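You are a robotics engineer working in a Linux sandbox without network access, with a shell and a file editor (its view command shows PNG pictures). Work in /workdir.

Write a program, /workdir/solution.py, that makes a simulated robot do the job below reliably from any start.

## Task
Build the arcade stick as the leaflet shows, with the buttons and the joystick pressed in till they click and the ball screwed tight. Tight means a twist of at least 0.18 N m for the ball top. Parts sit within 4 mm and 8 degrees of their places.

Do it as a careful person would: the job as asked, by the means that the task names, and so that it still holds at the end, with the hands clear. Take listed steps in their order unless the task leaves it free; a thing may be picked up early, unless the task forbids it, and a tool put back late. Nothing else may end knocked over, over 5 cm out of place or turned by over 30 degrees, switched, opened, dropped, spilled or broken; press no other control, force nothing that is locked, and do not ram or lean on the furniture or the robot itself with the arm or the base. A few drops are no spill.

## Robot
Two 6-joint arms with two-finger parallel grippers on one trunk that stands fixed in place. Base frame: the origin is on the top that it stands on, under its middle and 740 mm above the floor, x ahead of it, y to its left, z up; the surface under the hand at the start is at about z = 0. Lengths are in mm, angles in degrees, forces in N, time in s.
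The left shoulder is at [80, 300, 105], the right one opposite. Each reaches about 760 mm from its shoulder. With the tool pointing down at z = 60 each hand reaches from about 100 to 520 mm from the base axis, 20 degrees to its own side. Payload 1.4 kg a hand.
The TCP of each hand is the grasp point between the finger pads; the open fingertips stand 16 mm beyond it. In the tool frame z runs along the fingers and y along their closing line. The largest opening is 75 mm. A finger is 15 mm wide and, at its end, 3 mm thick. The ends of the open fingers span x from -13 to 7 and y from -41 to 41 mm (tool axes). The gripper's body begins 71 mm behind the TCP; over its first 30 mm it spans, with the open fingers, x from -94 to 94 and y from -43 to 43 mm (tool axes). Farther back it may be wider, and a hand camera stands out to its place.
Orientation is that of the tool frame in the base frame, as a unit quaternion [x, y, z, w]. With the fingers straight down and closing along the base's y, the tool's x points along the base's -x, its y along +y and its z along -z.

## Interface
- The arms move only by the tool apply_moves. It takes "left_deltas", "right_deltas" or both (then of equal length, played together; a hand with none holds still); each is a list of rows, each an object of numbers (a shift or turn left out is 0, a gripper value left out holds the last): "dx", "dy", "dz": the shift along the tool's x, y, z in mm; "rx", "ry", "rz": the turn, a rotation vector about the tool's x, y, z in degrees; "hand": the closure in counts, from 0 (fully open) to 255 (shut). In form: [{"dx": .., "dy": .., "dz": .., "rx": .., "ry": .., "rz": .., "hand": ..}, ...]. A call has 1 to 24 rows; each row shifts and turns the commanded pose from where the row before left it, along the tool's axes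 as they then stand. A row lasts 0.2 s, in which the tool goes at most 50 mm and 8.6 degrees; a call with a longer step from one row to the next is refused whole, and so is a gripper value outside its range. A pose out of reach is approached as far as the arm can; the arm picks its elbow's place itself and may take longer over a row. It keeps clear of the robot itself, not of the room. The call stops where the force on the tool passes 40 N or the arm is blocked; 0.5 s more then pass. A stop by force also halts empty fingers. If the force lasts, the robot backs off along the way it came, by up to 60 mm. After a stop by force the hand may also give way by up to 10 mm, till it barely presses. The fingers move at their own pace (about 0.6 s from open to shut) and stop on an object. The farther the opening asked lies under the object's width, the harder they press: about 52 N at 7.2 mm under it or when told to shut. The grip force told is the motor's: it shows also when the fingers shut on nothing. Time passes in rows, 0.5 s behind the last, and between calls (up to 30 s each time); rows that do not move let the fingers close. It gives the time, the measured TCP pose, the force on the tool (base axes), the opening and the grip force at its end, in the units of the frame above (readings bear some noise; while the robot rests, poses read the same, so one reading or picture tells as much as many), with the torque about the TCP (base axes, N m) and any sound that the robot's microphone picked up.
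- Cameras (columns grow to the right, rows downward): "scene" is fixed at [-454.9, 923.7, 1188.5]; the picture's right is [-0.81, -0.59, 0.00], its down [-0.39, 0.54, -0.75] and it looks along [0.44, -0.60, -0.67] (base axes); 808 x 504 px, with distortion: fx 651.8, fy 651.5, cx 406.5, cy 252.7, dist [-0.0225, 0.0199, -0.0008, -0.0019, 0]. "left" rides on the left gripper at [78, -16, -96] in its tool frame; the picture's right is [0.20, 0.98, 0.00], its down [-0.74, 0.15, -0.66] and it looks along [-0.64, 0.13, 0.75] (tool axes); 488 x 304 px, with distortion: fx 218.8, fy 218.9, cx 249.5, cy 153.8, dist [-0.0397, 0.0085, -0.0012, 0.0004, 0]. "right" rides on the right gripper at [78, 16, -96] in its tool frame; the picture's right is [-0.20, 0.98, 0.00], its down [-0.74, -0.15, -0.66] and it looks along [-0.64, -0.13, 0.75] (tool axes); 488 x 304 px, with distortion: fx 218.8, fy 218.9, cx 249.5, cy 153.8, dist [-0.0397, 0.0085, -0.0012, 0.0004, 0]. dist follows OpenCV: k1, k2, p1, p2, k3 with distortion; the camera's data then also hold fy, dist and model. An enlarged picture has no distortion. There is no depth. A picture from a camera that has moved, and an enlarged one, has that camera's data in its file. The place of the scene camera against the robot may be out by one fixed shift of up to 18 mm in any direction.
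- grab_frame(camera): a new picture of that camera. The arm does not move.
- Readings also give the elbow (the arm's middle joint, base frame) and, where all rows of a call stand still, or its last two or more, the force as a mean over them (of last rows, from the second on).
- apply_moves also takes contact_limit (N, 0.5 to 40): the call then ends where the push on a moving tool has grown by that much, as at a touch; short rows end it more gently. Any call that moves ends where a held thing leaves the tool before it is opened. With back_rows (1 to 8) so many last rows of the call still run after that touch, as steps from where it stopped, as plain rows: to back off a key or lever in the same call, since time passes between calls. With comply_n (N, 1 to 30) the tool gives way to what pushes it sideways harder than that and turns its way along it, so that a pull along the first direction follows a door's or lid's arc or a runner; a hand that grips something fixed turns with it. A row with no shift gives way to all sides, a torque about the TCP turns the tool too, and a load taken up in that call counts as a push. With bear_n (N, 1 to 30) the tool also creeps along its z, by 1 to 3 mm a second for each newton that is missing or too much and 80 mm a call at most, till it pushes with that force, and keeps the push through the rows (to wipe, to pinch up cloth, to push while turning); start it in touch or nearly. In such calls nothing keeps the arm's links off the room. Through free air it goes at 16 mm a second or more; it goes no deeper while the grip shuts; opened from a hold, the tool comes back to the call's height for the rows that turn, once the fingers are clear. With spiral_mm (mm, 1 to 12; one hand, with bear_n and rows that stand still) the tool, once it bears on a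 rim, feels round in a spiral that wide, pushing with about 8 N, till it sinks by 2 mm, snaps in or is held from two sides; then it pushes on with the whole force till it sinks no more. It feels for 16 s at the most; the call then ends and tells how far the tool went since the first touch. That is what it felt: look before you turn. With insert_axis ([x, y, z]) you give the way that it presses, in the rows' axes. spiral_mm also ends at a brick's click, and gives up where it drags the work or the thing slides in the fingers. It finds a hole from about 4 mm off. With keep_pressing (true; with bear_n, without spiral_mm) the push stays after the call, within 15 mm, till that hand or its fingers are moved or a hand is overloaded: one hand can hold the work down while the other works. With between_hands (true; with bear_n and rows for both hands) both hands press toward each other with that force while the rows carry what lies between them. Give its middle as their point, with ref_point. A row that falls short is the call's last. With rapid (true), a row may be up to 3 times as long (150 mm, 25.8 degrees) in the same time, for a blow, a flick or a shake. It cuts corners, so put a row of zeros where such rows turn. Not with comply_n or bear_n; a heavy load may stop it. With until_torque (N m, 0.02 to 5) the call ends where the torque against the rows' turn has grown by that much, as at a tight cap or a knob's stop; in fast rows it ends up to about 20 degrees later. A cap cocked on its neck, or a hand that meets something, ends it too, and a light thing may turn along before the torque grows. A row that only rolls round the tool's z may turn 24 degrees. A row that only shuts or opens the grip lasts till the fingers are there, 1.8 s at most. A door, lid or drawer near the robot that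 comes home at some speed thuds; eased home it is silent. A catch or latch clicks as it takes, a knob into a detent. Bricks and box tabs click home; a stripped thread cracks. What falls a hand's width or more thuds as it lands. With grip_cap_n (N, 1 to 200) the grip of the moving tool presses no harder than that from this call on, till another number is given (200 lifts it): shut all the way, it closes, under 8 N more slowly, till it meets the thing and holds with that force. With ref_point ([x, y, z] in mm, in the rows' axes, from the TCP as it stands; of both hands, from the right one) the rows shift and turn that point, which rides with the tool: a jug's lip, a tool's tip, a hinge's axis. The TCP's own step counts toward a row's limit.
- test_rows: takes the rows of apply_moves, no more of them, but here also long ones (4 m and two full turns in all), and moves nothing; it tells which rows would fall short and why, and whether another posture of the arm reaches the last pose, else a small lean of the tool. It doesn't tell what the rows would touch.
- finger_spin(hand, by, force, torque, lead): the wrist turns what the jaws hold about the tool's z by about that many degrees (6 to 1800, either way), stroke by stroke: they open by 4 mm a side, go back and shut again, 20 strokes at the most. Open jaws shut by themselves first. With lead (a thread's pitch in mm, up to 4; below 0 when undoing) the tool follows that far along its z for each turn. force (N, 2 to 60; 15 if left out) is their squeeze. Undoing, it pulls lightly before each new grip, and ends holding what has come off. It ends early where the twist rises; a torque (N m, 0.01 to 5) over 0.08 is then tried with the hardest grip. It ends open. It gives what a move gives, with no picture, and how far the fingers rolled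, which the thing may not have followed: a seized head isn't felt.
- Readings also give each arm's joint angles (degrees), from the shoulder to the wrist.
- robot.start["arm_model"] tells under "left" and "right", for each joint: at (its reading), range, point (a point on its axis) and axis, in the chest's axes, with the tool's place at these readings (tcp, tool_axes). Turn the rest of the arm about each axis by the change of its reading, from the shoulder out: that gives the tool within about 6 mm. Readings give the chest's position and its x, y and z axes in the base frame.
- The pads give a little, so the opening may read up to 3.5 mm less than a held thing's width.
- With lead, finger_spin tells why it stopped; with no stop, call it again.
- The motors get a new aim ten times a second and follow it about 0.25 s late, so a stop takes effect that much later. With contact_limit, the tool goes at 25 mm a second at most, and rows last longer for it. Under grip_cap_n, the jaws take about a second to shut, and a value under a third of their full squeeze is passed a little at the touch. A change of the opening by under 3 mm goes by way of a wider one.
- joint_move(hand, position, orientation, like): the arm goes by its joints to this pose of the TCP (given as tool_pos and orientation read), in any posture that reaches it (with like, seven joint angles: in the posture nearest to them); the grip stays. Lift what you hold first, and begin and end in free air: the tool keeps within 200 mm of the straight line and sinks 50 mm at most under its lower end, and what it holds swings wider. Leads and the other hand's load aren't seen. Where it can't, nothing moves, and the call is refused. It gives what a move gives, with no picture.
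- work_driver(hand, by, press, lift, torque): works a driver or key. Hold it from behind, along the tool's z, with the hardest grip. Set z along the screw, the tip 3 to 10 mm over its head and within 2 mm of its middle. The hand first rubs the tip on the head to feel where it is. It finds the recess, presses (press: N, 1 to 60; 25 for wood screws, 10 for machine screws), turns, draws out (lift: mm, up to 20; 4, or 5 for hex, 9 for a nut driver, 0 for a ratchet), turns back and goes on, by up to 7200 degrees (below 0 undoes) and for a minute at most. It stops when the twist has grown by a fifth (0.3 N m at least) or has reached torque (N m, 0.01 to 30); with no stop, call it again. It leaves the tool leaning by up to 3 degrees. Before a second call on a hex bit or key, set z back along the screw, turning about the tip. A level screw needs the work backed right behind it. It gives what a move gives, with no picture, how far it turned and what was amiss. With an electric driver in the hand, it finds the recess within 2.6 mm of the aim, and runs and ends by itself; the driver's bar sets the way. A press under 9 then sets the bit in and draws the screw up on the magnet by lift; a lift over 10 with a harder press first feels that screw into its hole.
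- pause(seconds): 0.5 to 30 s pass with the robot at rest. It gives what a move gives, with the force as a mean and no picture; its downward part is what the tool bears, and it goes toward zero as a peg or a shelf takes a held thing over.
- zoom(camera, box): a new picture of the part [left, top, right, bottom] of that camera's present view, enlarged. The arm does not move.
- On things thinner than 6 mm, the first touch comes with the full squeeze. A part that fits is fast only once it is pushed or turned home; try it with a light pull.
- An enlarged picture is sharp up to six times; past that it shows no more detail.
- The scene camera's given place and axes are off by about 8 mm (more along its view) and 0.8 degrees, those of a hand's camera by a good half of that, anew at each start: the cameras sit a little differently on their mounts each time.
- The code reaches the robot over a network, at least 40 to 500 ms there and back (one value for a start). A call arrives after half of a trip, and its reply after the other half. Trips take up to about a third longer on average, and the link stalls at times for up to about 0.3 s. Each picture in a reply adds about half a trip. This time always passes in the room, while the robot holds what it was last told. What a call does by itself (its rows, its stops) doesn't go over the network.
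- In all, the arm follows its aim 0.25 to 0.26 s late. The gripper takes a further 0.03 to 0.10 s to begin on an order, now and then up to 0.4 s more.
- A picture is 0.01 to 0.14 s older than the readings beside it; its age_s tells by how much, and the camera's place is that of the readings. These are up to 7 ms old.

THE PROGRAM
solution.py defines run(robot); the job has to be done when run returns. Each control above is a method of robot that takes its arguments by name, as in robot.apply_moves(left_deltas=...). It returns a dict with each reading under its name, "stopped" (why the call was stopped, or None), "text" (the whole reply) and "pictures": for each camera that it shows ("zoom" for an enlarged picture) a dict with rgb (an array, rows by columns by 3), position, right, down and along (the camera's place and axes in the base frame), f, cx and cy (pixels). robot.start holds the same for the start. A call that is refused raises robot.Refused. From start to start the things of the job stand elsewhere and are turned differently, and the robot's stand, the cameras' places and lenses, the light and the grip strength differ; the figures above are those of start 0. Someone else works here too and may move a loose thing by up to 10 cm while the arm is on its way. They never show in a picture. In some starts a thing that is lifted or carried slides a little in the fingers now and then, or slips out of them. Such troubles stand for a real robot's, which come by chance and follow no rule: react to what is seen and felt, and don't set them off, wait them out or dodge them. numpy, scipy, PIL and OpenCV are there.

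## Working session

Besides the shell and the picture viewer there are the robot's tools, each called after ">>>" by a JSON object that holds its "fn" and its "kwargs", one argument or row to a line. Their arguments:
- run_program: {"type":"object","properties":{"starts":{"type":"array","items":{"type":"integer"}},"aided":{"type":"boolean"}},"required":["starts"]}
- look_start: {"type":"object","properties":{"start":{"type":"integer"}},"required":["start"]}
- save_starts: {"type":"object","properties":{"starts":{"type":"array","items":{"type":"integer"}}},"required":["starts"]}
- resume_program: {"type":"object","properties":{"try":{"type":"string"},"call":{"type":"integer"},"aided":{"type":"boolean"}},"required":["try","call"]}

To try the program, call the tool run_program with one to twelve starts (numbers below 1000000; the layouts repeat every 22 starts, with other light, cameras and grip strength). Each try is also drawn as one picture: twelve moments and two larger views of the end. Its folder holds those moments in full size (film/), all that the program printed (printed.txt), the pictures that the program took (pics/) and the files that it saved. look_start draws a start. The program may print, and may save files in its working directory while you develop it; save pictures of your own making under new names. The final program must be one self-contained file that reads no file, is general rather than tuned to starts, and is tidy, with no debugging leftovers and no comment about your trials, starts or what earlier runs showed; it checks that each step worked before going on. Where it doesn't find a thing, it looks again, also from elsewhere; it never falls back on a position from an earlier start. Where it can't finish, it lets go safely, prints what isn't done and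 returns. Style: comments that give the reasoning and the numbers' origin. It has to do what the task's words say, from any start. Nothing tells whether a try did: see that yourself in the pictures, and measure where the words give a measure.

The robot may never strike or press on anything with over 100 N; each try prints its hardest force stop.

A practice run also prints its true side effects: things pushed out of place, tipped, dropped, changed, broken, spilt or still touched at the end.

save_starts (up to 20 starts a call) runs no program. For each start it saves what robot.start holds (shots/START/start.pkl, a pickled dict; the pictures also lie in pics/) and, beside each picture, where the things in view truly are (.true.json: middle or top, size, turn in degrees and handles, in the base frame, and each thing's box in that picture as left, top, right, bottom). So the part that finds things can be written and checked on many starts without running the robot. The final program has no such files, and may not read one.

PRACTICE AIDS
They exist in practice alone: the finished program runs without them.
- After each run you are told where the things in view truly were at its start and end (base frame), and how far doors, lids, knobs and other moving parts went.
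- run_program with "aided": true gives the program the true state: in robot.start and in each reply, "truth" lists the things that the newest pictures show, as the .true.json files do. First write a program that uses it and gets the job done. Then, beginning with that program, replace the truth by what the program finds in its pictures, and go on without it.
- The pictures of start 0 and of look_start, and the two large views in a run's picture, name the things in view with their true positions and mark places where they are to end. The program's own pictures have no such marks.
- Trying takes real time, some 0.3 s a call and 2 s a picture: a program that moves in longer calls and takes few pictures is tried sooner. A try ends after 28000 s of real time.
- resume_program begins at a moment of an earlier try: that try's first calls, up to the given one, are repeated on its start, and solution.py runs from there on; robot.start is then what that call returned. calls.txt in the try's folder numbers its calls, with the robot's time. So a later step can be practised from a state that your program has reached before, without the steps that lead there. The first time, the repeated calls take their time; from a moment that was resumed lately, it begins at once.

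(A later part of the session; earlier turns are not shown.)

```bash
cd /workdir; cat > tmp/lay.py <<'E'
import pickle,numpy as np,json,cv2
W=np.full((4*400,6*330,3),255,np.uint8)
W=np.full((6*260,4*480,3),255,np.uint8)
cols={'red':(0,0,255),'yellow':(0,200,220),'green':(0,160,0),'blue':(255,0,0),'purple':(200,0,160),'orange':(0,130,255),'washer':(0,0,0),'sleeve':(0,0,150),'ball':(150,150,255),'joystick':(120,120,120)}
for s in range(22):
    T={}
    for c in ['scene','left','right']:
        for t in json.load(open(f'shots/{s}/pics/000_{c}.true.json'))['things']:
            T[(t['name'],tuple(t['centre']))]=t
    ox,oy=(s%4)*480,(s//4)*260
    k=0.35
    P=lambda x,y:(int(ox+170-y*k),int(oy+240-x*k))
    cv2.rectangle(W,(ox,oy),(ox+479,oy+259),(0,0,0),1)
    cv2.putText(W,str(s),(ox+5,oy+20),0,0.7,(0,0,0),2)
    for y in (300,-300):
        cv2.circle(W,P(60,y),10,(0,0,0),-1)
        cv2.circle(W,P(60,y),int(500*k),(200,200,200),1) if 0 else None
    print('start',s,len(T))
    line=''
    for (n,c),t in T.items():
        line+=f"{n.replace(' arcade button','').replace('small ','').replace(' button','')}{tuple(int(v) for v in c[:2])}"+(f"y{t['yaw']:.0f}" if 'case' in n or 'joy' in n else '')+(f" TILT{t['tilt']}" if t['tilt'] else '')+' '
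        col=[v for kk,v in cols.items() if kk in n]
        if col and 'joy' not in n: cv2.circle(W,P(*c[:2]),int(t['size'][0]/2*k+1),col[0],-1)
        else:
            a=np.radians(t['yaw']);R=np.array([[np.cos(a),-np.sin(a)],[np.sin(a),np.cos(a)]])
            pts=[P(*(np.array(c[:2])+R@np.array([i*t['size'][0]/2,j*t['size'][1]/2]))) for i,j in((1,1),(1,-1),(-1,-1),(-1,1))]
            cv2.polylines(W,[np.array(pts)],True,(90,90,90),2)
    print('  ',line)
cv2.imwrite('tmp/lay.png',W)
E
python3 tmp/lay.py
cat > solution.py <<'E'
import numpy as np
from PIL import Image
def run(robot):
    print([m for m in dir(robot) if not m.startswith('_')])
    for i,b in enumerate([[50,0,360,280],[50,80,210,220],[150,0,310,140],[130,130,290,280],[220,60,360,200],[250,160,450,360],[170,280,330,400],[400,230,480,360]]):
        r=robot.zoom(camera='scene',box=b)
        p=r['pictures']['zoom']
        print({k:(v if k!='rgb' else v.shape) for k,v in p.items()})
        print(r['text'])
        Image.fromarray(p['rgb']).save(f'z{i}.png')
E
```

```text
start 0 16
   arcade stick case(324, -23)y-91 dust washer(312, 155) shaft sleeve(74, 100) joystick unit(342, 240)y146 ball top(476, 164) red(216, -325) yellow(325, -408) green(187, -183) blue(329, -251) green(383, -389) blue(270, -330) red(478, -247) yellow(187, 58) purple(448, -163) boot stick(367, 319) memory module(367, 355) 
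start 1 16
   arcade stick case(325, -27)y-89 dust washer(271, 185) shaft sleeve(202, -115) joystick unit(464, 199)y-131 ball top(113, 170) red(477, -5) yellow(264, -240) green(323, -270) blue(471, -268) green(206, -342) blue(413, -243) red(479, -126) yellow(426, -356) orange(145, -28) purple(488, 67) boot stick(367, 319) 
start 2 16
   arcade stick case(345, 23)y-91 dust washer(447, 206) shaft sleeve(217, 305) joystick unit(482, 98)y171 ball top(121, 115) red(146, -195) yellow(210, -147) green(411, -276) blue(487, 22) green(377, -350) blue(487, -212) red(319, -286) yellow(301, -179) orange(194, 226) purple(193, 108) boot stick(367, 369) 
start 3 16
   arcade stick case(349, -82)y178 dust washer(332, 93) shaft sleeve(303, 169) joystick unit(192, 202)y4 ball top(396, 102) red(296, -278) yellow(222, 89) green(536, -329) blue(385, -392) green(147, -116) blue(376, -265) red(138, -229) yellow(211, -220) orange(402, 224) purple(295, 231) boot stick(367, 319) 
start 4 16
   arcade stick case(218, -34)y-177 dust washer(338, 152) shaft sleeve(90, 167) joystick unit(222, 141)y-30 red(450, -188) yellow(194, -353) green(413, -303) blue(484, -43) green(165, -199) blue(191, -271) red(255, -229) yellow(581, -355) orange(483, 14) purple(439, 157) boot stick(367, 319) memory module(367, 355) 
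start 5 16
   arcade stick case(322, -38)y-84 dust washer(376, 183) shaft sleeve(455, -62) joystick unit(220, 252)y-140 ball top(239, 165) red(376, -352) yellow(466, -155) green(277, -348) blue(439, -227) green(464, -331) blue(122, -7) red(173, -206) yellow(333, -231) orange(475, 121) purple(435, 202) boot stick(367, 319) 
start 6 16
   arcade stick case(311, -255)y-96 dust washer(275, -17) shaft sleeve(121, -227) joystick unit(137, -86)y2 ball top(501, 61) red(481, -287) yellow(171, -440) green(356, -532) blue(162, -300) green(316, -601) blue(456, -467) red(456, -395) yellow(151, -570) orange(455, -175) purple(360, 56) memory module(367, 195) 
start 7 16
   arcade stick case(328, -21)y-90 dust washer(315, 174) shaft sleeve(497, 129) joystick unit(81, 96)y33 ball top(113, 2) red(356, -218) yellow(168, -208) green(496, -163) blue(430, -278) green(339, -318) blue(164, -87) red(396, -338) yellow(470, 40) orange(367, 221) boot stick(367, 319) memory module(367, 355) 
start 8 16
   arcade stick case(302, -241)y-108 dust washer(271, -21) shaft sleeve(329, -44) joystick unit(482, -147)y-167 ball top(171, 54) red(370, -615) yellow(391, -473) green(557, -538) blue(60, -472) green(153, -604) blue(473, -423) red(209, -438) yellow(382, -537) orange(449, -3) purple(379, 18) memory module(367, 195) 
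start 9 16
   arcade stick case(281, -290)y-1 dust washer(341, -48) shaft sleeve(243, -41) joystick unit(464, -139)y144 ball top(254, -129) red(112, -510) yellow(177, -491) green(464, -380) blue(380, -425) green(577, -493) blue(303, -470) red(374, -496) yellow(270, -569) orange(403, -34) purple(247, 22) memory module(367, 195) 
start 10 16
   arcade stick case(330, -40)y-90 dust washer(313, 148) shaft sleeve(453, -82) joystick unit(430, 232)y-152 ball top(468, 143) red(202, -343) yellow(233, 155) green(287, -401) blue(306, -235) green(219, -222) blue(389, -233) red(366, -334) yellow(469, -370) orange(132, -83) purple(466, -14) boot stick(367, 319) 
start 11 16
   arcade stick case(298, -147)y-178 dust washer(388, 10) shaft sleeve(467, 54) joystick unit(136, 47)y176 ball top(510, 102) red(482, -76) yellow(475, -376) green(141, -387) blue(251, -330) green(443, -519) blue(363, -288) red(359, -516) yellow(216, -402) orange(347, 145) purple(259, 25) memory module(367, 295) 
start 12 16
   arcade stick case(225, -13)y165 dust washer(282, 146) shaft sleeve(200, 169) joystick unit(317, 280)y-122 ball top(497, 310) red(255, -208) yellow(439, -314) blue(370, -274) green(453, -70) blue(392, -200) red(469, 14) orange(490, 153) purple(411, 142) boot stick(367, 369) memory module(367, 405) card holder(337, 415) 
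start 13 16
   arcade stick case(342, -178)y-92 dust washer(348, 62) shaft sleeve(89, 39) joystick unit(196, -88)y78 ball top(267, 48) red(360, -520) yellow(163, -178) green(170, -292) blue(286, -364) green(271, -480) blue(477, -200) red(499, -427) yellow(179, -443) orange(406, 49) purple(259, 150) memory module(367, 295) 
start 14 16
   arcade stick case(270, 23)y-90 shaft sleeve(267, 292) joystick unit(397, 231)y-40 ball top(120, 118) red(236, -189) yellow(268, -268) green(175, -222) blue(333, -257) green(262, -378) blue(495, -255) red(405, -179) yellow(296, -193) orange(530, 289) purple(413, -88) boot stick(317, 369) memory module(317, 405) 
start 15 16
   arcade stick case(330, -40)y-90 dust washer(352, 139) shaft sleeve(125, 80) joystick unit(256, 204)y-158 ball top(418, 225) red(191, -107) yellow(187, 103) green(187, -362) blue(485, -239) green(155, -211) blue(409, -399) red(381, -269) yellow(257, -278) orange(418, 144) purple(459, -86) boot stick(367, 319) 
start 16 16
   arcade stick case(330, -40)y-90 dust washer(305, 144) shaft sleeve(459, 79) joystick unit(394, 193)y-179 ball top(170, 188) red(482, -89) yellow(389, -280) green(383, -351) blue(437, -225) green(202, -239) blue(386, -434) red(484, -24) yellow(115, -37) purple(495, 205) boot stick(367, 319) memory module(367, 355) 
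start 17 16
   arcade stick case(326, -242)y-90 dust washer(322, -26) shaft sleeve(467, -309) joystick unit(162, -14)y-26 ball top(238, 58) red(457, -507) yellow(298, -427) green(460, -161) blue(303, -489) green(154, -448) blue(373, -431) red(265, -587) yellow(138, -515) orange(394, -34) purple(144, -161) memory module(367, 195) 
start 18 16
   arcade stick case(330, -440)y-90 dust washer(428, -225) shaft sleeve(499, -214) joystick unit(144, -137)y-8 ball top(167, -378) red(114, -556) yellow(190, -436) green(194, -791) blue(500, -724) green(479, -613) blue(102, -641) red(253, -627) yellow(343, -633) orange(457, -317) purple(461, -493) processor cooler(355, 335) 
start 19 16
   arcade stick case(331, -52)y-89 shaft sleeve(169, -37) joystick unit(104, 72)y-56 ball top(196, 218) red(214, -322) yellow(111, -165) green(375, -311) blue(469, -28) green(302, -279) blue(466, -252) red(470, -157) yellow(111, -38) orange(203, -83) purple(576, 242) boot stick(367, 319) memory module(367, 355) 
start 20 16
   arcade stick case(337, -145)y-88 dust washer(304, 72) shaft sleeve(359, 44) joystick unit(86, -79)y17 ball top(391, 110) red(483, -265) yellow(235, -356) green(304, -362) blue(399, -336) green(198, -185) blue(579, -357) red(522, -385) yellow(271, -484) orange(194, -15) purple(171, 153) memory module(367, 295) 
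start 21 16
   arcade stick case(287, 14)y6 dust washer(344, 172) shaft sleeve(503, 277) joystick unit(298, 246)y-6 ball top(66, 144) red(279, -228) yellow(17, -166) green(396, -144) blue(375, -405) green(473, -265) blue(294, -417) red(193, -148) yellow(481, -17) orange(365, 250) purple(473, 179) boot stick(367, 319) 
```

View /workdir/tmp/lay.png

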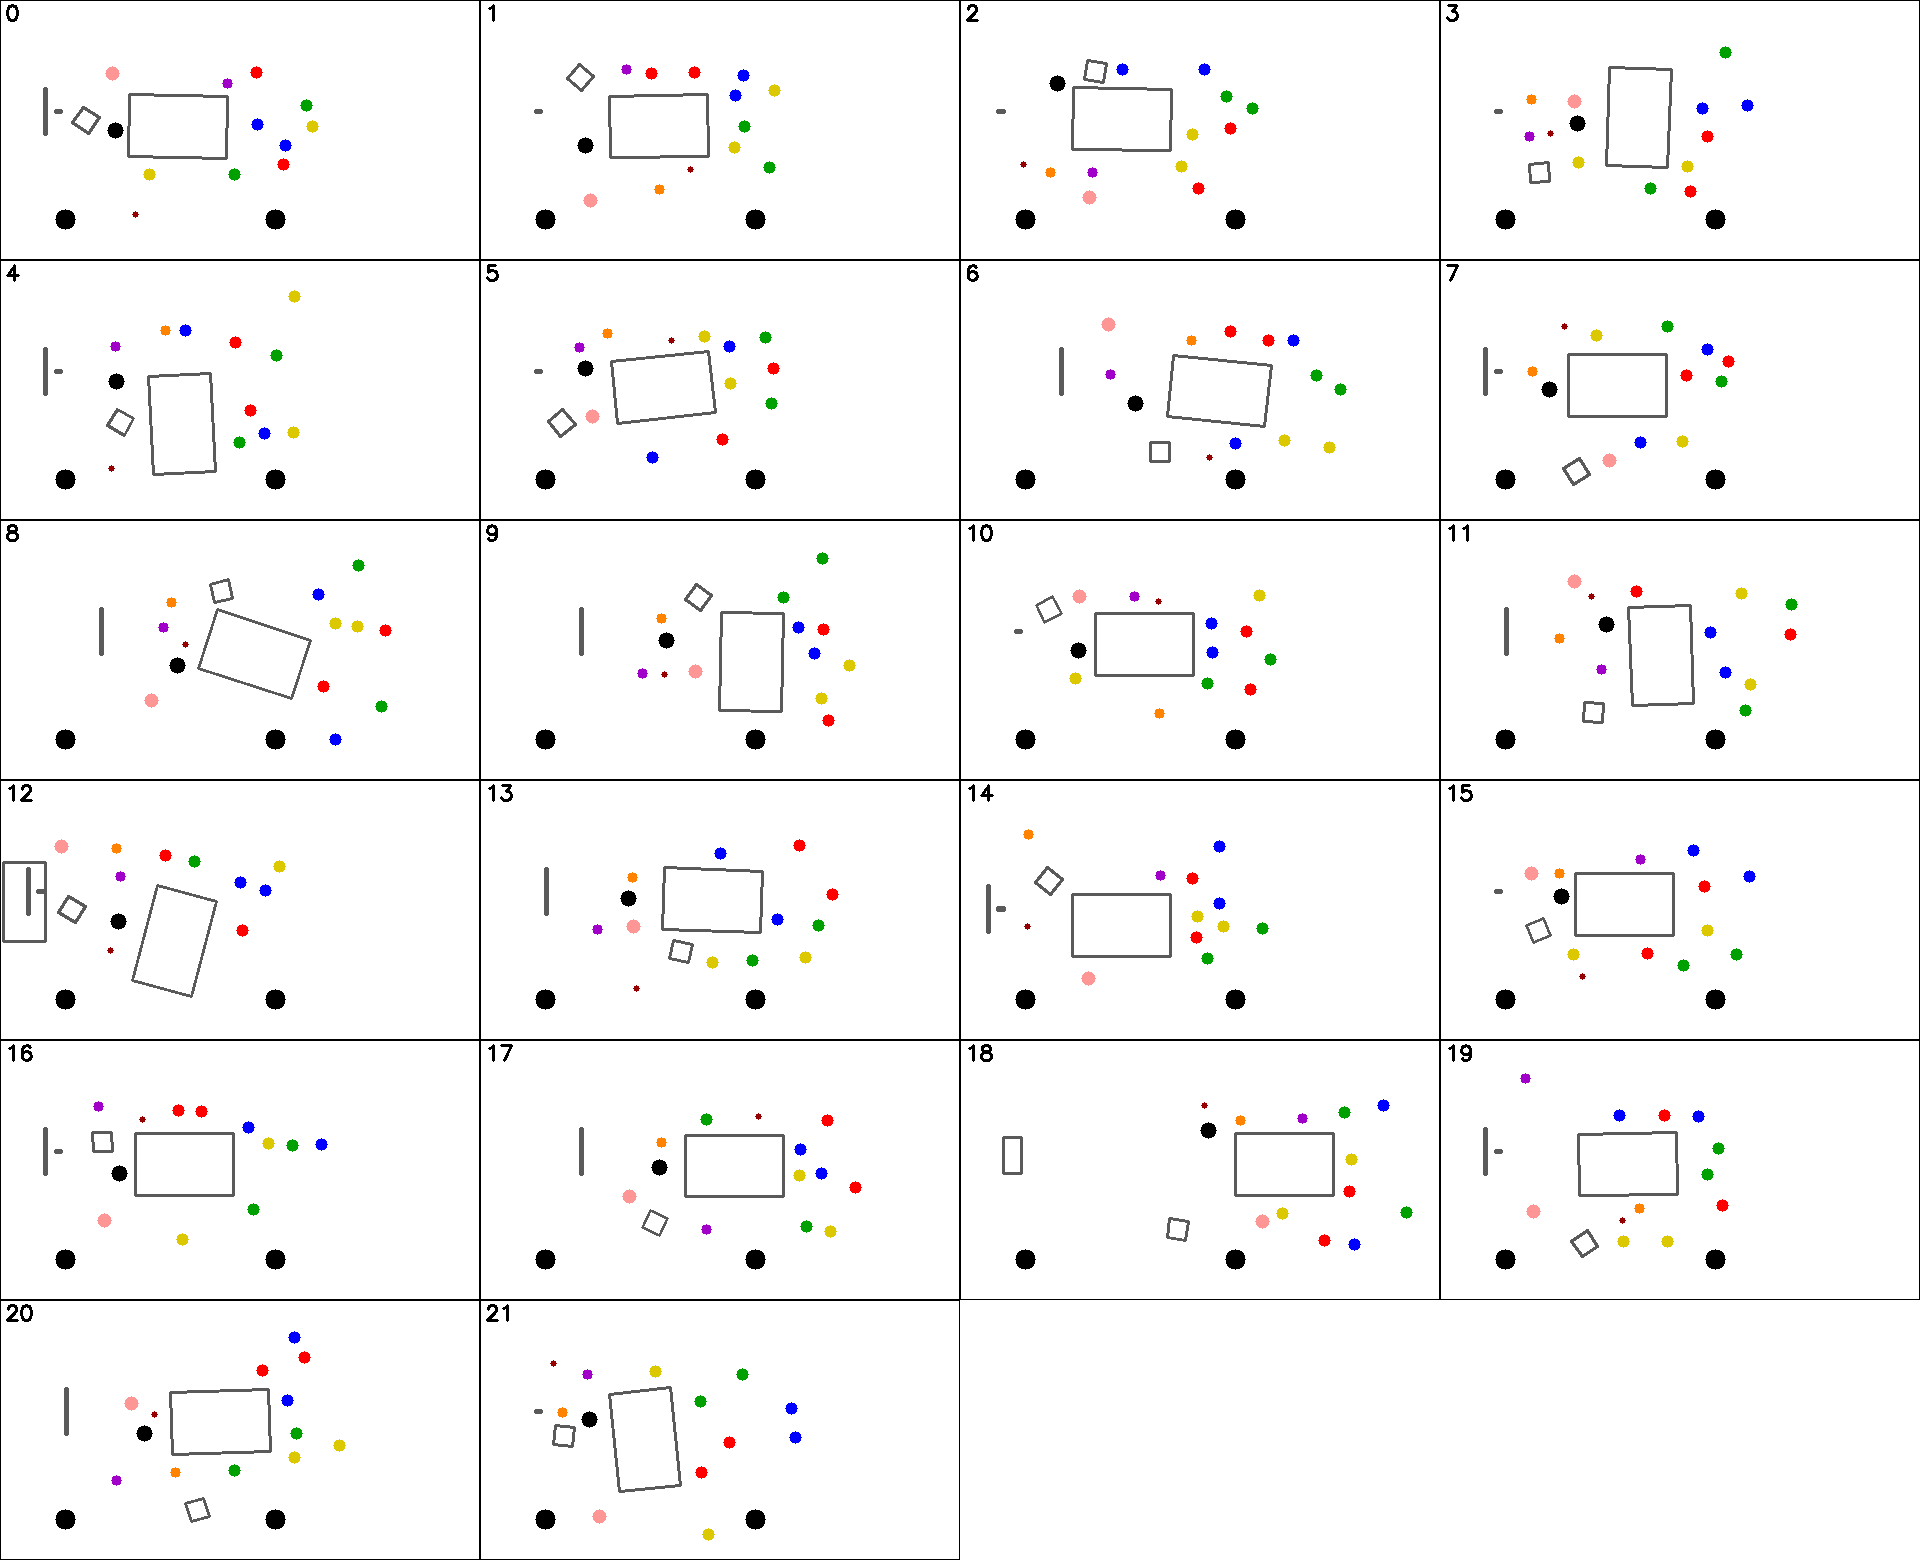

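>>> {"fn": "run_program", "kwargs": {
  "starts": [1],
  "aided": true
}}

```text
start 1: the program ran to its end; ended at 6 s after 8 calls; force stops 0; side effects: none; picture: runs/004_start1/film.png
truly, at the start (base frame, mm): arcade stick case middle [325.0, -27.0, 26.0], turned -89.0 degrees; dust washer middle [271.0, 185.0, 15.0], turned -100.0 degrees; shaft sleeve middle [202.0, -115.0, 16.0], turned -12.0 degrees; joystick unit middle [464.0, 199.0, 37.0], turned -131.0 degrees; ball top middle [113.0, 170.0, 16.0], turned 3.0 degrees; red arcade button middle [477.0, -5.0, 15.0], turned -49.0 degrees; yellow arcade button middle [264.0, -240.0, 15.0], turned 35.0 degrees; green arcade button middle [323.0, -270.0, 15.0], turned 97.0 degrees; blue arcade button middle [471.0, -268.0, 15.0], turned 3.0 degrees; green arcade button middle [206.0, -342.0, 15.0], turned -6.0 degrees; blue arcade button middle [413.0, -243.0, 15.0], turned 156.0 degrees; red arcade button middle [479.0, -126.0, 15.0], turned 96.0 degrees; yellow arcade button middle [426.0, -356.0, 15.0], turned -169.0 degrees; small orange button middle [145.0, -28.0, 15.0], turned 26.0 degrees; small purple button middle [488.0, 67.0, 15.0], turned -170.0 degrees; boot stick middle [367.0, 319.0, 29.0], turned -90.0 degrees
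truly, at the end (base frame, mm): arcade stick case middle [325.0, -27.0, 26.0], turned -89.0 degrees; dust washer middle [271.0, 185.0, 15.0], turned -100.0 degrees; shaft sleeve middle [202.0, -115.0, 16.0], turned -12.0 degrees; joystick unit middle [464.0, 199.0, 37.0], turned -131.0 degrees; ball top middle [113.0, 170.0, 16.0], turned 3.0 degrees; red arcade button middle [477.0, -5.0, 15.0], turned -49.0 degrees; yellow arcade button middle [264.0, -240.0, 15.0], turned 35.0 degrees; green arcade button middle [323.0, -270.0, 15.0], turned 97.0 degrees; blue arcade button middle [471.0, -268.0, 15.0], turned 3.0 degrees; green arcade button middle [206.0, -342.0, 15.0], turned -6.0 degrees; blue arcade button middle [413.0, -243.0, 15.0], turned 156.0 degrees; red arcade button middle [479.0, -126.0, 15.0], turned 96.0 degrees; yellow arcade button middle [426.0, -356.0, 15.0], turned -169.0 degrees; small orange button middle [145.0, -28.0, 15.0], turned 26.0 degrees; small purple button middle [488.0, 67.0, 15.0], turned -170.0 degrees; boot stick middle [367.0, 319.0, 29.0], turned -90.0 degrees
['Refused', 'start']
{'position': array([  58.9,  122.4, 1004.9]), 'right': array([-0.7549, -0.6559,  0.    ]), 'down': array([-0.6278,  0.7226, -0.2894]), 'along': array([ 0.1898, -0.2184, -0.9572]), 'f': 1062.2, 'cx': 736.6, 'cy': 456.8, 'age_s': 0.074, 'rgb': (507, 808, 3)}
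1.80 times; it has an f, cx and cy of its own
{'position': array([  58.9,  122.4, 1004.9]), 'right': array([-0.7549, -0.6559,  0.    ]), 'down': array([-0.6278,  0.7226, -0.2894]), 'along': array([ 0.1898, -0.2184, -0.9572]), 'f': 2124.4, 'cx': 1402.2, 'cy': 624.3, 'age_s': 0.096, 'rgb': (507, 808, 3)}
3.61 times; it has an f, cx and cy of its own
{'position': array([  58.9,  122.4, 1004.9]), 'right': array([-0.7549, -0.6559,  0.    ]), 'down': array([-0.6278,  0.7226, -0.2894]), 'along': array([ 0.1898, -0.2184, -0.9572]), 'f': 2122.0, 'cx': 1040.3, 'cy': 912.7, 'age_s': 0.087, 'rgb': (507, 808, 3)}
3.60 times; it has an f, cx and cy of its own
{'position': array([  58.9,  122.4, 1004.9]), 'right': array([-0.7549, -0.6559,  0.    ]), 'down': array([-0.6278,  0.7226, -0.2894]), 'along': array([ 0.1898, -0.2184, -0.9572]), 'f': 1984.7, 'cx': 1066.3, 'cy': 413.9, 'age_s': 0.042, 'rgb': (507, 808, 3)}
3.37 times; it has an f, cx and cy of its own
{'position': array([  58.9,  122.4, 1004.9]), 'right': array([-0.7549, -0.6559,  0.    ]), 'down': array([-0.6278,  0.7226, -0.2894]), 'along': array([ 0.1898, -0.2184, -0.9572]), 'f': 2125.6, 'cx': 824.3, 'cy': 696.6, 'age_s': 0.071, 'rgb': (507, 808, 3)}
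3.61 times; it has an f, cx and cy of its own
{'position': array([  58.9,  122.4, 1004.9]), 'right': array([-0.7549, -0.6559,  0.    ]), 'down': array([-0.6278,  0.7226, -0.2894]), 'along': array([ 0.1898, -0.2184, -0.9572]), 'f': 1489.3, 'cx': 546.7, 'cy': 234.5, 'age_s': 0.092, 'rgb': (507, 808, 3)}
2.53 times; it has an f, cx and cy of its own
{'position': array([  58.9,  122.4, 1004.9]), 'right': array([-0.7549, -0.6559,  0.    ]), 'down': array([-0.6278,  0.7226, -0.2894]), 'along': array([ 0.1898, -0.2184, -0.9572]), 'f': 2475.9, 'cx': 1062.2, 'cy': -114.9, 'age_s': 0.087, 'rgb': (507, 808, 3)}
4.20 times; it has an f, cx and cy of its own
{'position': array([  58.9,  122.4, 1004.9]), 'right': array([-0.7549, -0.6559,  0.    ]), 'down': array([-0.6278,  0.7226, -0.2894]), 'along': array([ 0.1898, -0.2184, -0.9572]), 'f': 2291.0, 'cx': 273.2, 'cy': 88.2, 'age_s': 0.042, 'rgb': (507, 808, 3)}
3.89 times; it has an f, cx and cy of its own
```

```bash
cd /workdir; ls runs/004_start1 runs/004_start1/*; cat runs/004_start1/calls.txt; python3 -c "
from PIL import Image
import glob
W=Image.new('RGB',(1616,1014))
for k,i in enumerate([1,2,3,4]): W.paste(Image.open(glob.glob(f'runs/004_start1/**/z{i}.png',recursive=True)[0]),((k%2)*808,(k//2)*507))
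W.save('tmp/a.png')
for k,i in enumerate([0,5,6,7]): W.paste(Image.open(glob.glob(f'runs/004_start1/**/z{i}.png',recursive=True)[0]),((k%2)*808,(k//2)*507))
W.save('tmp/b.png')
"
```

```text
runs/004_start1/calls.txt
runs/004_start1/film.png
runs/004_start1/printed.txt
runs/004_start1/solution.py
runs/004_start1/z0.png
runs/004_start1/z1.png
runs/004_start1/z2.png
runs/004_start1/z3.png
runs/004_start1/z4.png
runs/004_start1/z5.png
runs/004_start1/z6.png
runs/004_start1/z7.png

runs/004_start1:
calls.txt
film
film.png
pics
printed.txt
solution.py
z0.png
z1.png
z2.png
z3.png
z4.png
z5.png
z6.png
z7.png

runs/004_start1/film:
00_0s.png
01_0s.png
02_0s.png
03_5s.png
04_5s.png
05_5s.png
06_5s.png
07_5s.png
08_5s.png
09_6s.png
10_6s.png
11_6s.png

runs/004_start1/pics:
000_left.json
000_left.png
000_right.json
000_right.png
000_scene.json
000_scene.png
001_zoom.json
001_zoom.png
002_zoom.json
002_zoom.png
003_zoom.json
003_zoom.png
004_zoom.json
004_zoom.png
005_zoom.json
005_zoom.png
006_zoom.json
006_zoom.png
007_zoom.json
007_zoom.png
009_zoom.json
009_zoom.png
1 0.2 s zoom
2 1.1 s zoom
3 1.8 s zoom
4 2.7 s zoom
5 3.4 s zoom
6 4.2 s zoom
7 5.1 s zoom
8 5.9 s zoom
```

View /workdir/tmp/a.png

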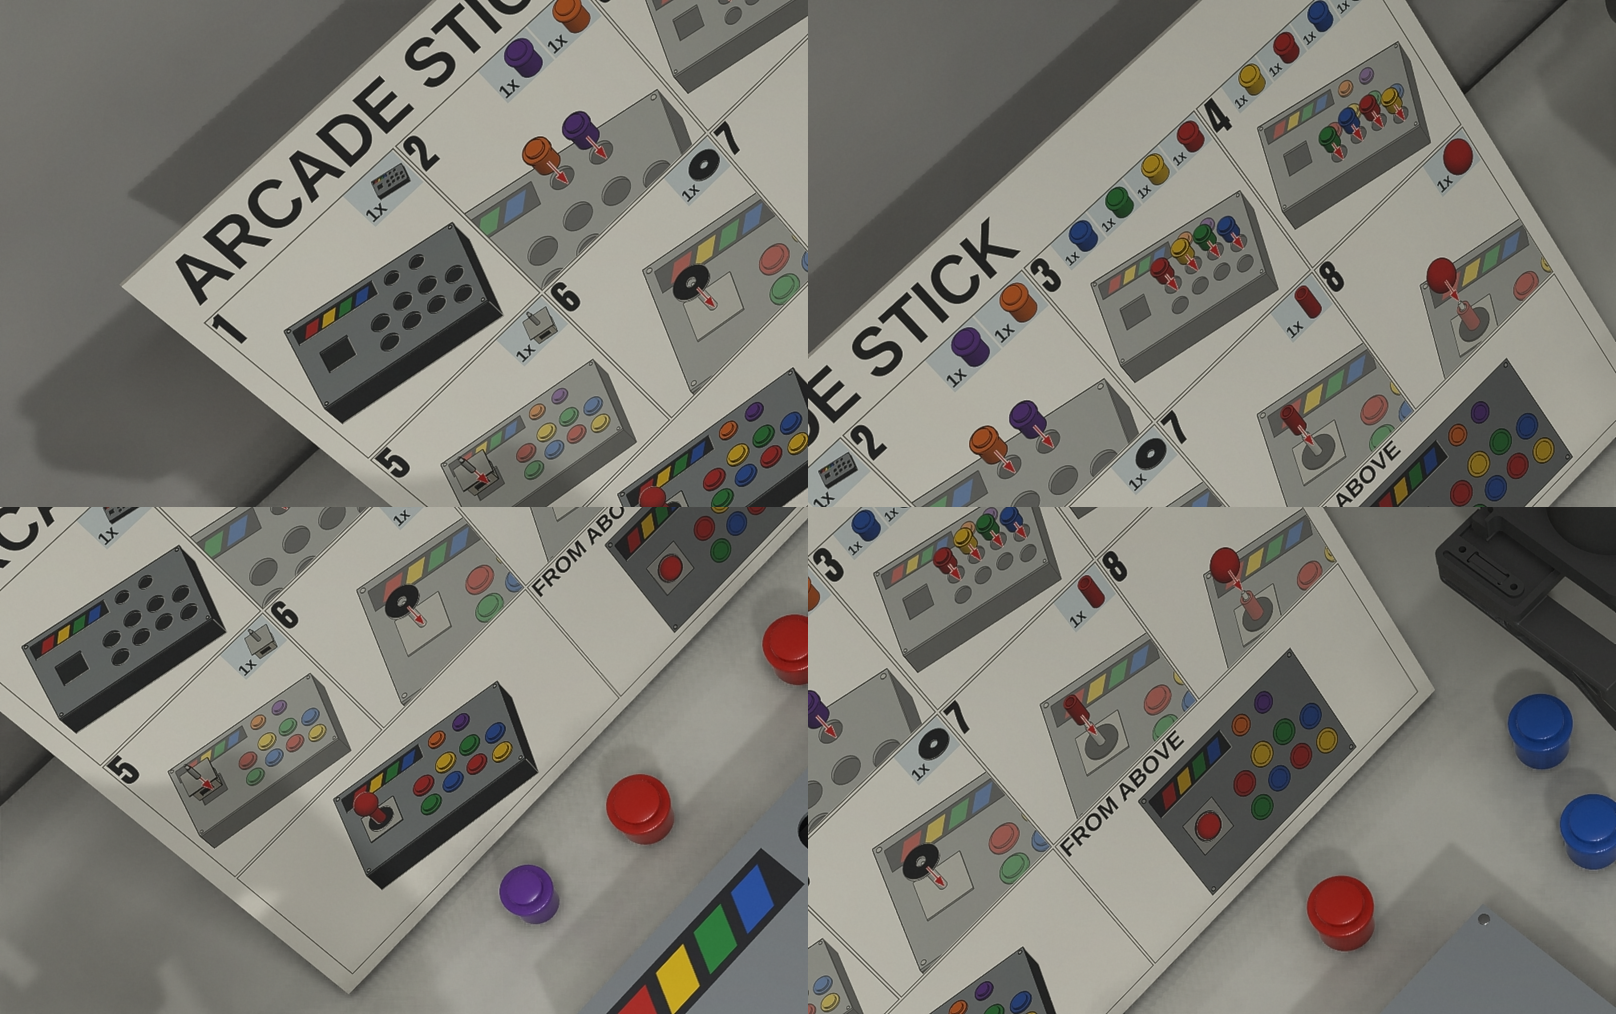

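View /workdir/tmp/b.png

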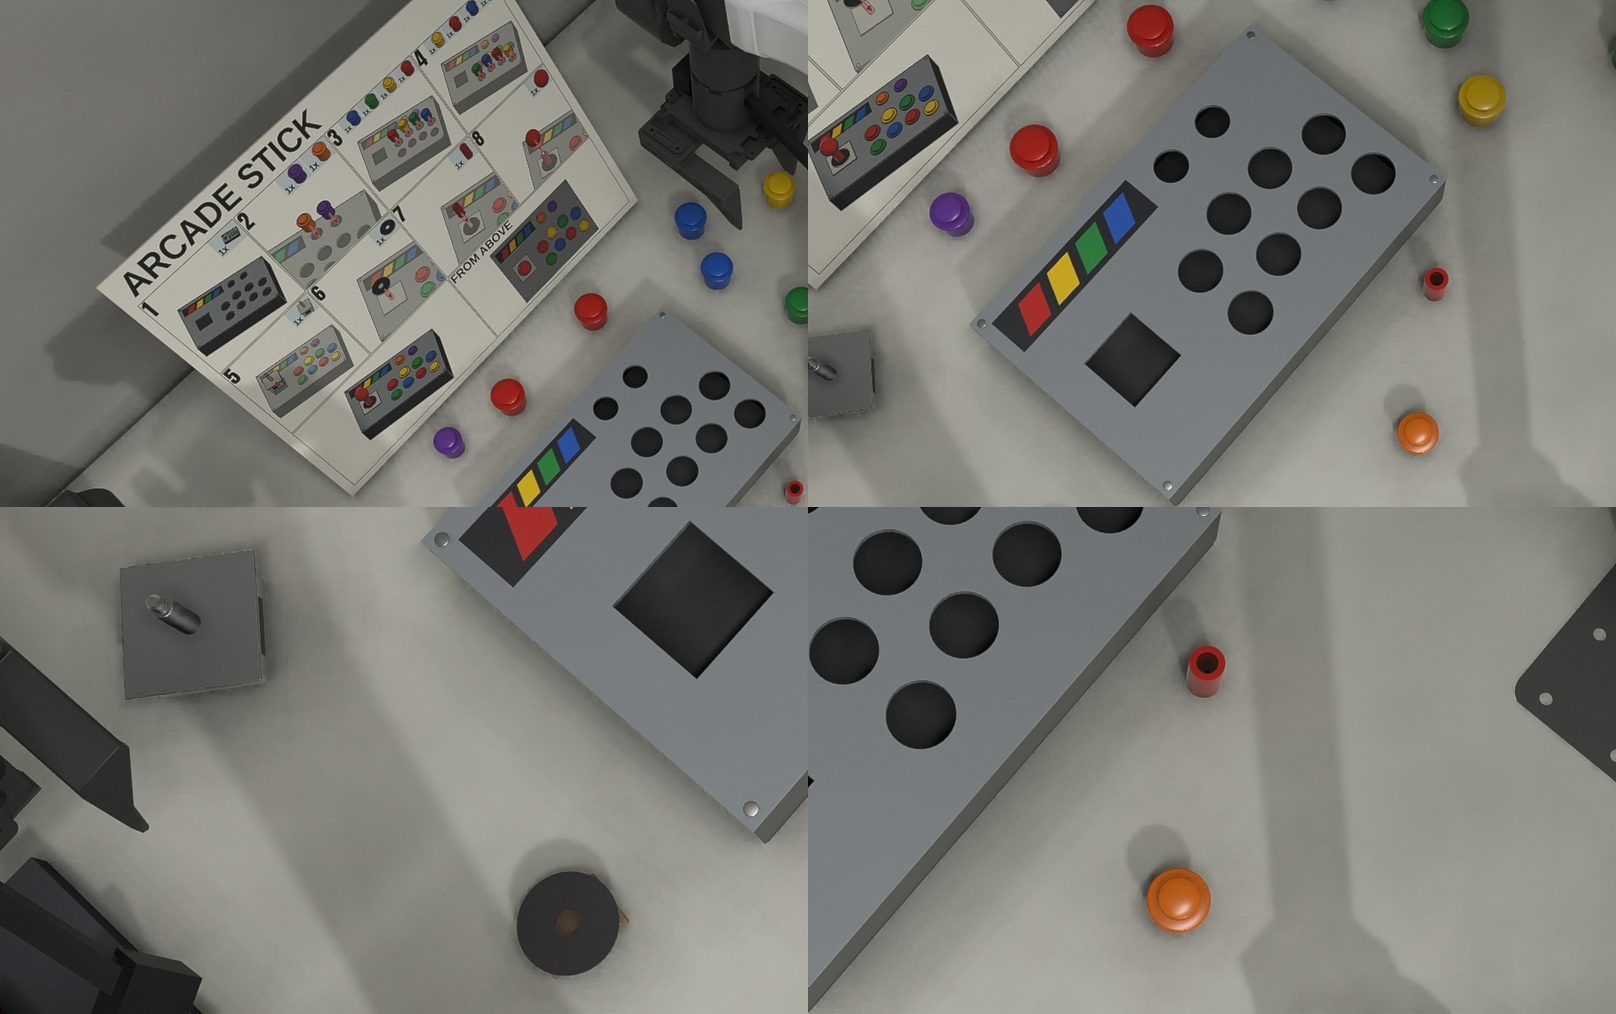

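```bash
cd /workdir; cat > solution.py <<'E'
import numpy as np, json, pickle
from PIL import Image
def run(robot):
    T=robot.start['truth']
    print(type(T), T.keys() if isinstance(T,dict) else T[0])
    p=robot.start['pictures']['scene']
    def proj(X):
        d=np.array(X,float)-p['position']; z=d@p['along']
        return np.array([p['cx']+p['f']*(d@p['right'])/z,p['cy']+p['f']*(d@p['down'])/z]),z
    things=T['things'] if isinstance(T,dict) else T
    seen=set()
    for t in things:
        n=t['name']
        if n in seen or not any(k in n for k in('washer','sleeve','joy','ball','orange','purple','yellow','case')): continue
        seen.add(n)
        u,z=proj(t['centre'])
        h=max(42,max(t['size'])*.55*p['f']/z); w=h*1.6
        b=[int(max(0,u[0]-w)),int(max(0,u[1]-h)),int(min(808,u[0]+w)),int(min(504,u[1]+h))]
        try: r=robot.zoom(camera='scene',box=b)
        except robot.Refused as e: print(e); continue
        pickle.dump(r['pictures']['zoom'],open(n.replace(' ','_')+'.pkl','wb'))
        Image.fromarray(r['pictures']['zoom']['rgb']).save(n.replace(' ','_')+'.png')
E
```

```text
(no output)
```

>>> {"fn": "run_program", "kwargs": {
  "starts": [7,8,11],
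  "aided": true
}}

```text
start 7: the program ran to its end; ended at 3 s after 7 calls; force stops 0; side effects: none; picture: runs/005_start7/film.png
truly, at the start (base frame, mm): arcade stick case middle [328.0, -21.0, 26.0], turned -90.0 degrees; dust washer middle [315.0, 174.0, 15.0], turned -84.0 degrees; shaft sleeve middle [497.0, 129.0, 16.0], turned -50.0 degrees; joystick unit middle [81.0, 96.0, 37.0], turned 33.0 degrees; ball top middle [113.0, 2.0, 16.0], turned 121.0 degrees; red arcade button middle [356.0, -218.0, 15.0], turned -154.0 degrees; yellow arcade button middle [168.0, -208.0, 15.0], turned 46.0 degrees; green arcade button middle [496.0, -163.0, 15.0], turned 5.0 degrees; blue arcade button middle [430.0, -278.0, 15.0], turned -37.0 degrees; green arcade button middle [339.0, -318.0, 15.0], turned -12.0 degrees; blue arcade button middle [164.0, -87.0, 15.0], turned -26.0 degrees; red arcade button middle [396.0, -338.0, 15.0], turned -14.0 degrees; yellow arcade button middle [470.0, 40.0, 15.0], turned -70.0 degrees; small orange button middle [367.0, 221.0, 15.0], turned 178.0 degrees; boot stick middle [367.0, 319.0, 29.0], turned -90.0 degrees; memory module middle [367.0, 355.0, 28.0], turned -90.0 degrees
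truly, at the end (base frame, mm): arcade stick case middle [328.0, -21.0, 26.0], turned -90.0 degrees; dust washer middle [315.0, 174.0, 15.0], turned -84.0 degrees; shaft sleeve middle [497.0, 129.0, 16.0], turned -50.0 degrees; joystick unit middle [81.0, 96.0, 37.0], turned 33.0 degrees; ball top middle [113.0, 2.0, 16.0], turned 121.0 degrees; red arcade button middle [356.0, -218.0, 15.0], turned -154.0 degrees; yellow arcade button middle [168.0, -208.0, 15.0], turned 46.0 degrees; green arcade button middle [496.0, -163.0, 15.0], turned 5.0 degrees; blue arcade button middle [430.0, -278.0, 15.0], turned -37.0 degrees; green arcade button middle [339.0, -318.0, 15.0], turned -12.0 degrees; blue arcade button middle [164.0, -87.0, 15.0], turned -26.0 degrees; red arcade button middle [396.0, -338.0, 15.0], turned -14.0 degrees; yellow arcade button middle [470.0, 40.0, 15.0], turned -70.0 degrees; small orange button middle [367.0, 221.0, 15.0], turned 178.0 degrees; boot stick middle [367.0, 319.0, 29.0], turned -90.0 degrees; memory module middle [367.0, 355.0, 28.0], turned -90.0 degrees
<class 'list'> {'name': 'arcade stick case', 'centre': [328.0, -21.0, 26.0], 'size': [280.0, 176.0, 52.0], 'yaw': -90.0, 'tilt': 0, 'foot_top_z': [0.0, 52.0]}

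start 8: the program ran to its end; ended at 6 s after 8 calls; force stops 0; side effects: none; picture: runs/005_start8/film.png
truly, at the start (base frame, mm): arcade stick case middle [302.0, -241.0, 26.0], turned -108.0 degrees; dust washer middle [271.0, -21.0, 15.0], turned -106.0 degrees; shaft sleeve middle [329.0, -44.0, 16.0], turned -130.0 degrees; joystick unit middle [482.0, -147.0, 37.0], turned -167.0 degrees; ball top middle [171.0, 54.0, 16.0], turned 39.0 degrees; red arcade button middle [370.0, -615.0, 15.0], turned 106.0 degrees; yellow arcade button middle [391.0, -473.0, 15.0], turned -160.0 degrees; green arcade button middle [557.0, -538.0, 15.0], turned -58.0 degrees; blue arcade button middle [60.0, -472.0, 15.0], turned 24.0 degrees; green arcade button middle [153.0, -604.0, 15.0], turned 27.0 degrees; blue arcade button middle [473.0, -423.0, 15.0], turned -12.0 degrees; red arcade button middle [209.0, -438.0, 15.0], turned 177.0 degrees; yellow arcade button middle [382.0, -537.0, 15.0], turned -5.0 degrees; small orange button middle [449.0, -3.0, 15.0], turned 164.0 degrees; small purple button middle [379.0, 18.0, 15.0], turned 14.0 degrees; memory module middle [367.0, 195.0, 28.0], turned -90.0 degrees
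truly, at the end (base frame, mm): arcade stick case middle [302.0, -241.0, 26.0], turned -108.0 degrees; dust washer middle [271.0, -21.0, 15.0], turned -106.0 degrees; shaft sleeve middle [329.0, -44.0, 16.0], turned -130.0 degrees; joystick unit middle [482.0, -147.0, 37.0], turned -167.0 degrees; ball top middle [171.0, 54.0, 16.0], turned 39.0 degrees; red arcade button middle [370.0, -615.0, 15.0], turned 106.0 degrees; yellow arcade button middle [391.0, -473.0, 15.0], turned -160.0 degrees; green arcade button middle [557.0, -538.0, 15.0], turned -58.0 degrees; blue arcade button middle [60.0, -472.0, 15.0], turned 24.0 degrees; green arcade button middle [153.0, -604.0, 15.0], turned 27.0 degrees; blue arcade button middle [473.0, -423.0, 15.0], turned -12.0 degrees; red arcade button middle [209.0, -438.0, 15.0], turned 177.0 degrees; yellow arcade button middle [382.0, -537.0, 15.0], turned -5.0 degrees; small orange button middle [449.0, -3.0, 15.0], turned 164.0 degrees; small purple button middle [379.0, 18.0, 15.0], turned 14.0 degrees; memory module middle [367.0, 195.0, 28.0], turned -90.0 degrees
<class 'list'> {'name': 'arcade stick case', 'centre': [302.0, -241.0, 26.0], 'size': [280.0, 176.0, 52.0], 'yaw': -108.0, 'tilt': 0, 'foot_top_z': [0.0, 52.0]}

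start 11: the program ran to its end; ended at 2 s after 8 calls; force stops 0; side effects: none; picture: runs/005_start11/film.png
truly, at the start (base frame, mm): arcade stick case middle [298.0, -147.0, 26.0], turned -178.0 degrees; dust washer middle [388.0, 10.0, 15.0], turned -104.0 degrees; shaft sleeve middle [467.0, 54.0, 16.0], turned -127.0 degrees; joystick unit middle [136.0, 47.0, 37.0], turned 176.0 degrees; ball top middle [510.0, 102.0, 16.0], turned 85.0 degrees; red arcade button middle [482.0, -76.0, 15.0], turned 51.0 degrees; yellow arcade button middle [475.0, -376.0, 15.0], turned -86.0 degrees; green arcade button middle [141.0, -387.0, 15.0], turned -127.0 degrees; blue arcade button middle [251.0, -330.0, 15.0], turned -175.0 degrees; green arcade button middle [443.0, -519.0, 15.0], turned -114.0 degrees; blue arcade button middle [363.0, -288.0, 15.0], turned 107.0 degrees; red arcade button middle [359.0, -516.0, 15.0], turned -158.0 degrees; yellow arcade button middle [216.0, -402.0, 15.0], turned 0.0 degrees; small orange button middle [347.0, 145.0, 15.0], turned -78.0 degrees; small purple button middle [259.0, 25.0, 15.0], turned -37.0 degrees; memory module middle [367.0, 295.0, 28.0], turned -90.0 degrees
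truly, at the end (base frame, mm): arcade stick case middle [298.0, -147.0, 26.0], turned -178.0 degrees; dust washer middle [388.0, 10.0, 15.0], turned -104.0 degrees; shaft sleeve middle [467.0, 54.0, 16.0], turned -127.0 degrees; joystick unit middle [136.0, 47.0, 37.0], turned 176.0 degrees; ball top middle [510.0, 102.0, 16.0], turned 85.0 degrees; red arcade button middle [482.0, -76.0, 15.0], turned 51.0 degrees; yellow arcade button middle [475.0, -376.0, 15.0], turned -86.0 degrees; green arcade button middle [141.0, -387.0, 15.0], turned -127.0 degrees; blue arcade button middle [251.0, -330.0, 15.0], turned -175.0 degrees; green arcade button middle [443.0, -519.0, 15.0], turned -114.0 degrees; blue arcade button middle [363.0, -288.0, 15.0], turned 107.0 degrees; red arcade button middle [359.0, -516.0, 15.0], turned -158.0 degrees; yellow arcade button middle [216.0, -402.0, 15.0], turned 0.0 degrees; small orange button middle [347.0, 145.0, 15.0], turned -78.0 degrees; small purple button middle [259.0, 25.0, 15.0], turned -37.0 degrees; memory module middle [367.0, 295.0, 28.0], turned -90.0 degrees
<class 'list'> {'name': 'arcade stick case', 'centre': [298.0, -147.0, 26.0], 'size': [280.0, 176.0, 52.0], 'yaw': -178.0, 'tilt': 0, 'foot_top_z': [0.0, 52.0]}
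```

```bash
cd /workdir; cat > tmp/mont.py <<'E'
import sys
from PIL import Image
# usage: out cols width files...
out,cols,w=sys.argv[1],int(sys.argv[2]),int(sys.argv[3]); fs=sys.argv[4:]
ims=[Image.open(f).convert('RGB') for f in fs]
h=int(w*ims[0].height/ims[0].width)
W=Image.new('RGB',(cols*w,((len(ims)+cols-1)//cols)*h))
for k,im in enumerate(ims): W.paste(im.resize((w,h),Image.LANCZOS),((k%cols)*w,(k//cols)*h))
W.save(out)
E
python3 tmp/mont.py tmp/a.png 2 808 runs/005_start7/joystick_unit.png runs/005_start11/joystick_unit.png runs/005_start8/dust_washer.png runs/005_start7/small_orange_button.png runs/005_start8/ball_top.png runs/005_start7/yellow_arcade_button.png
```

```text
(no output)
```

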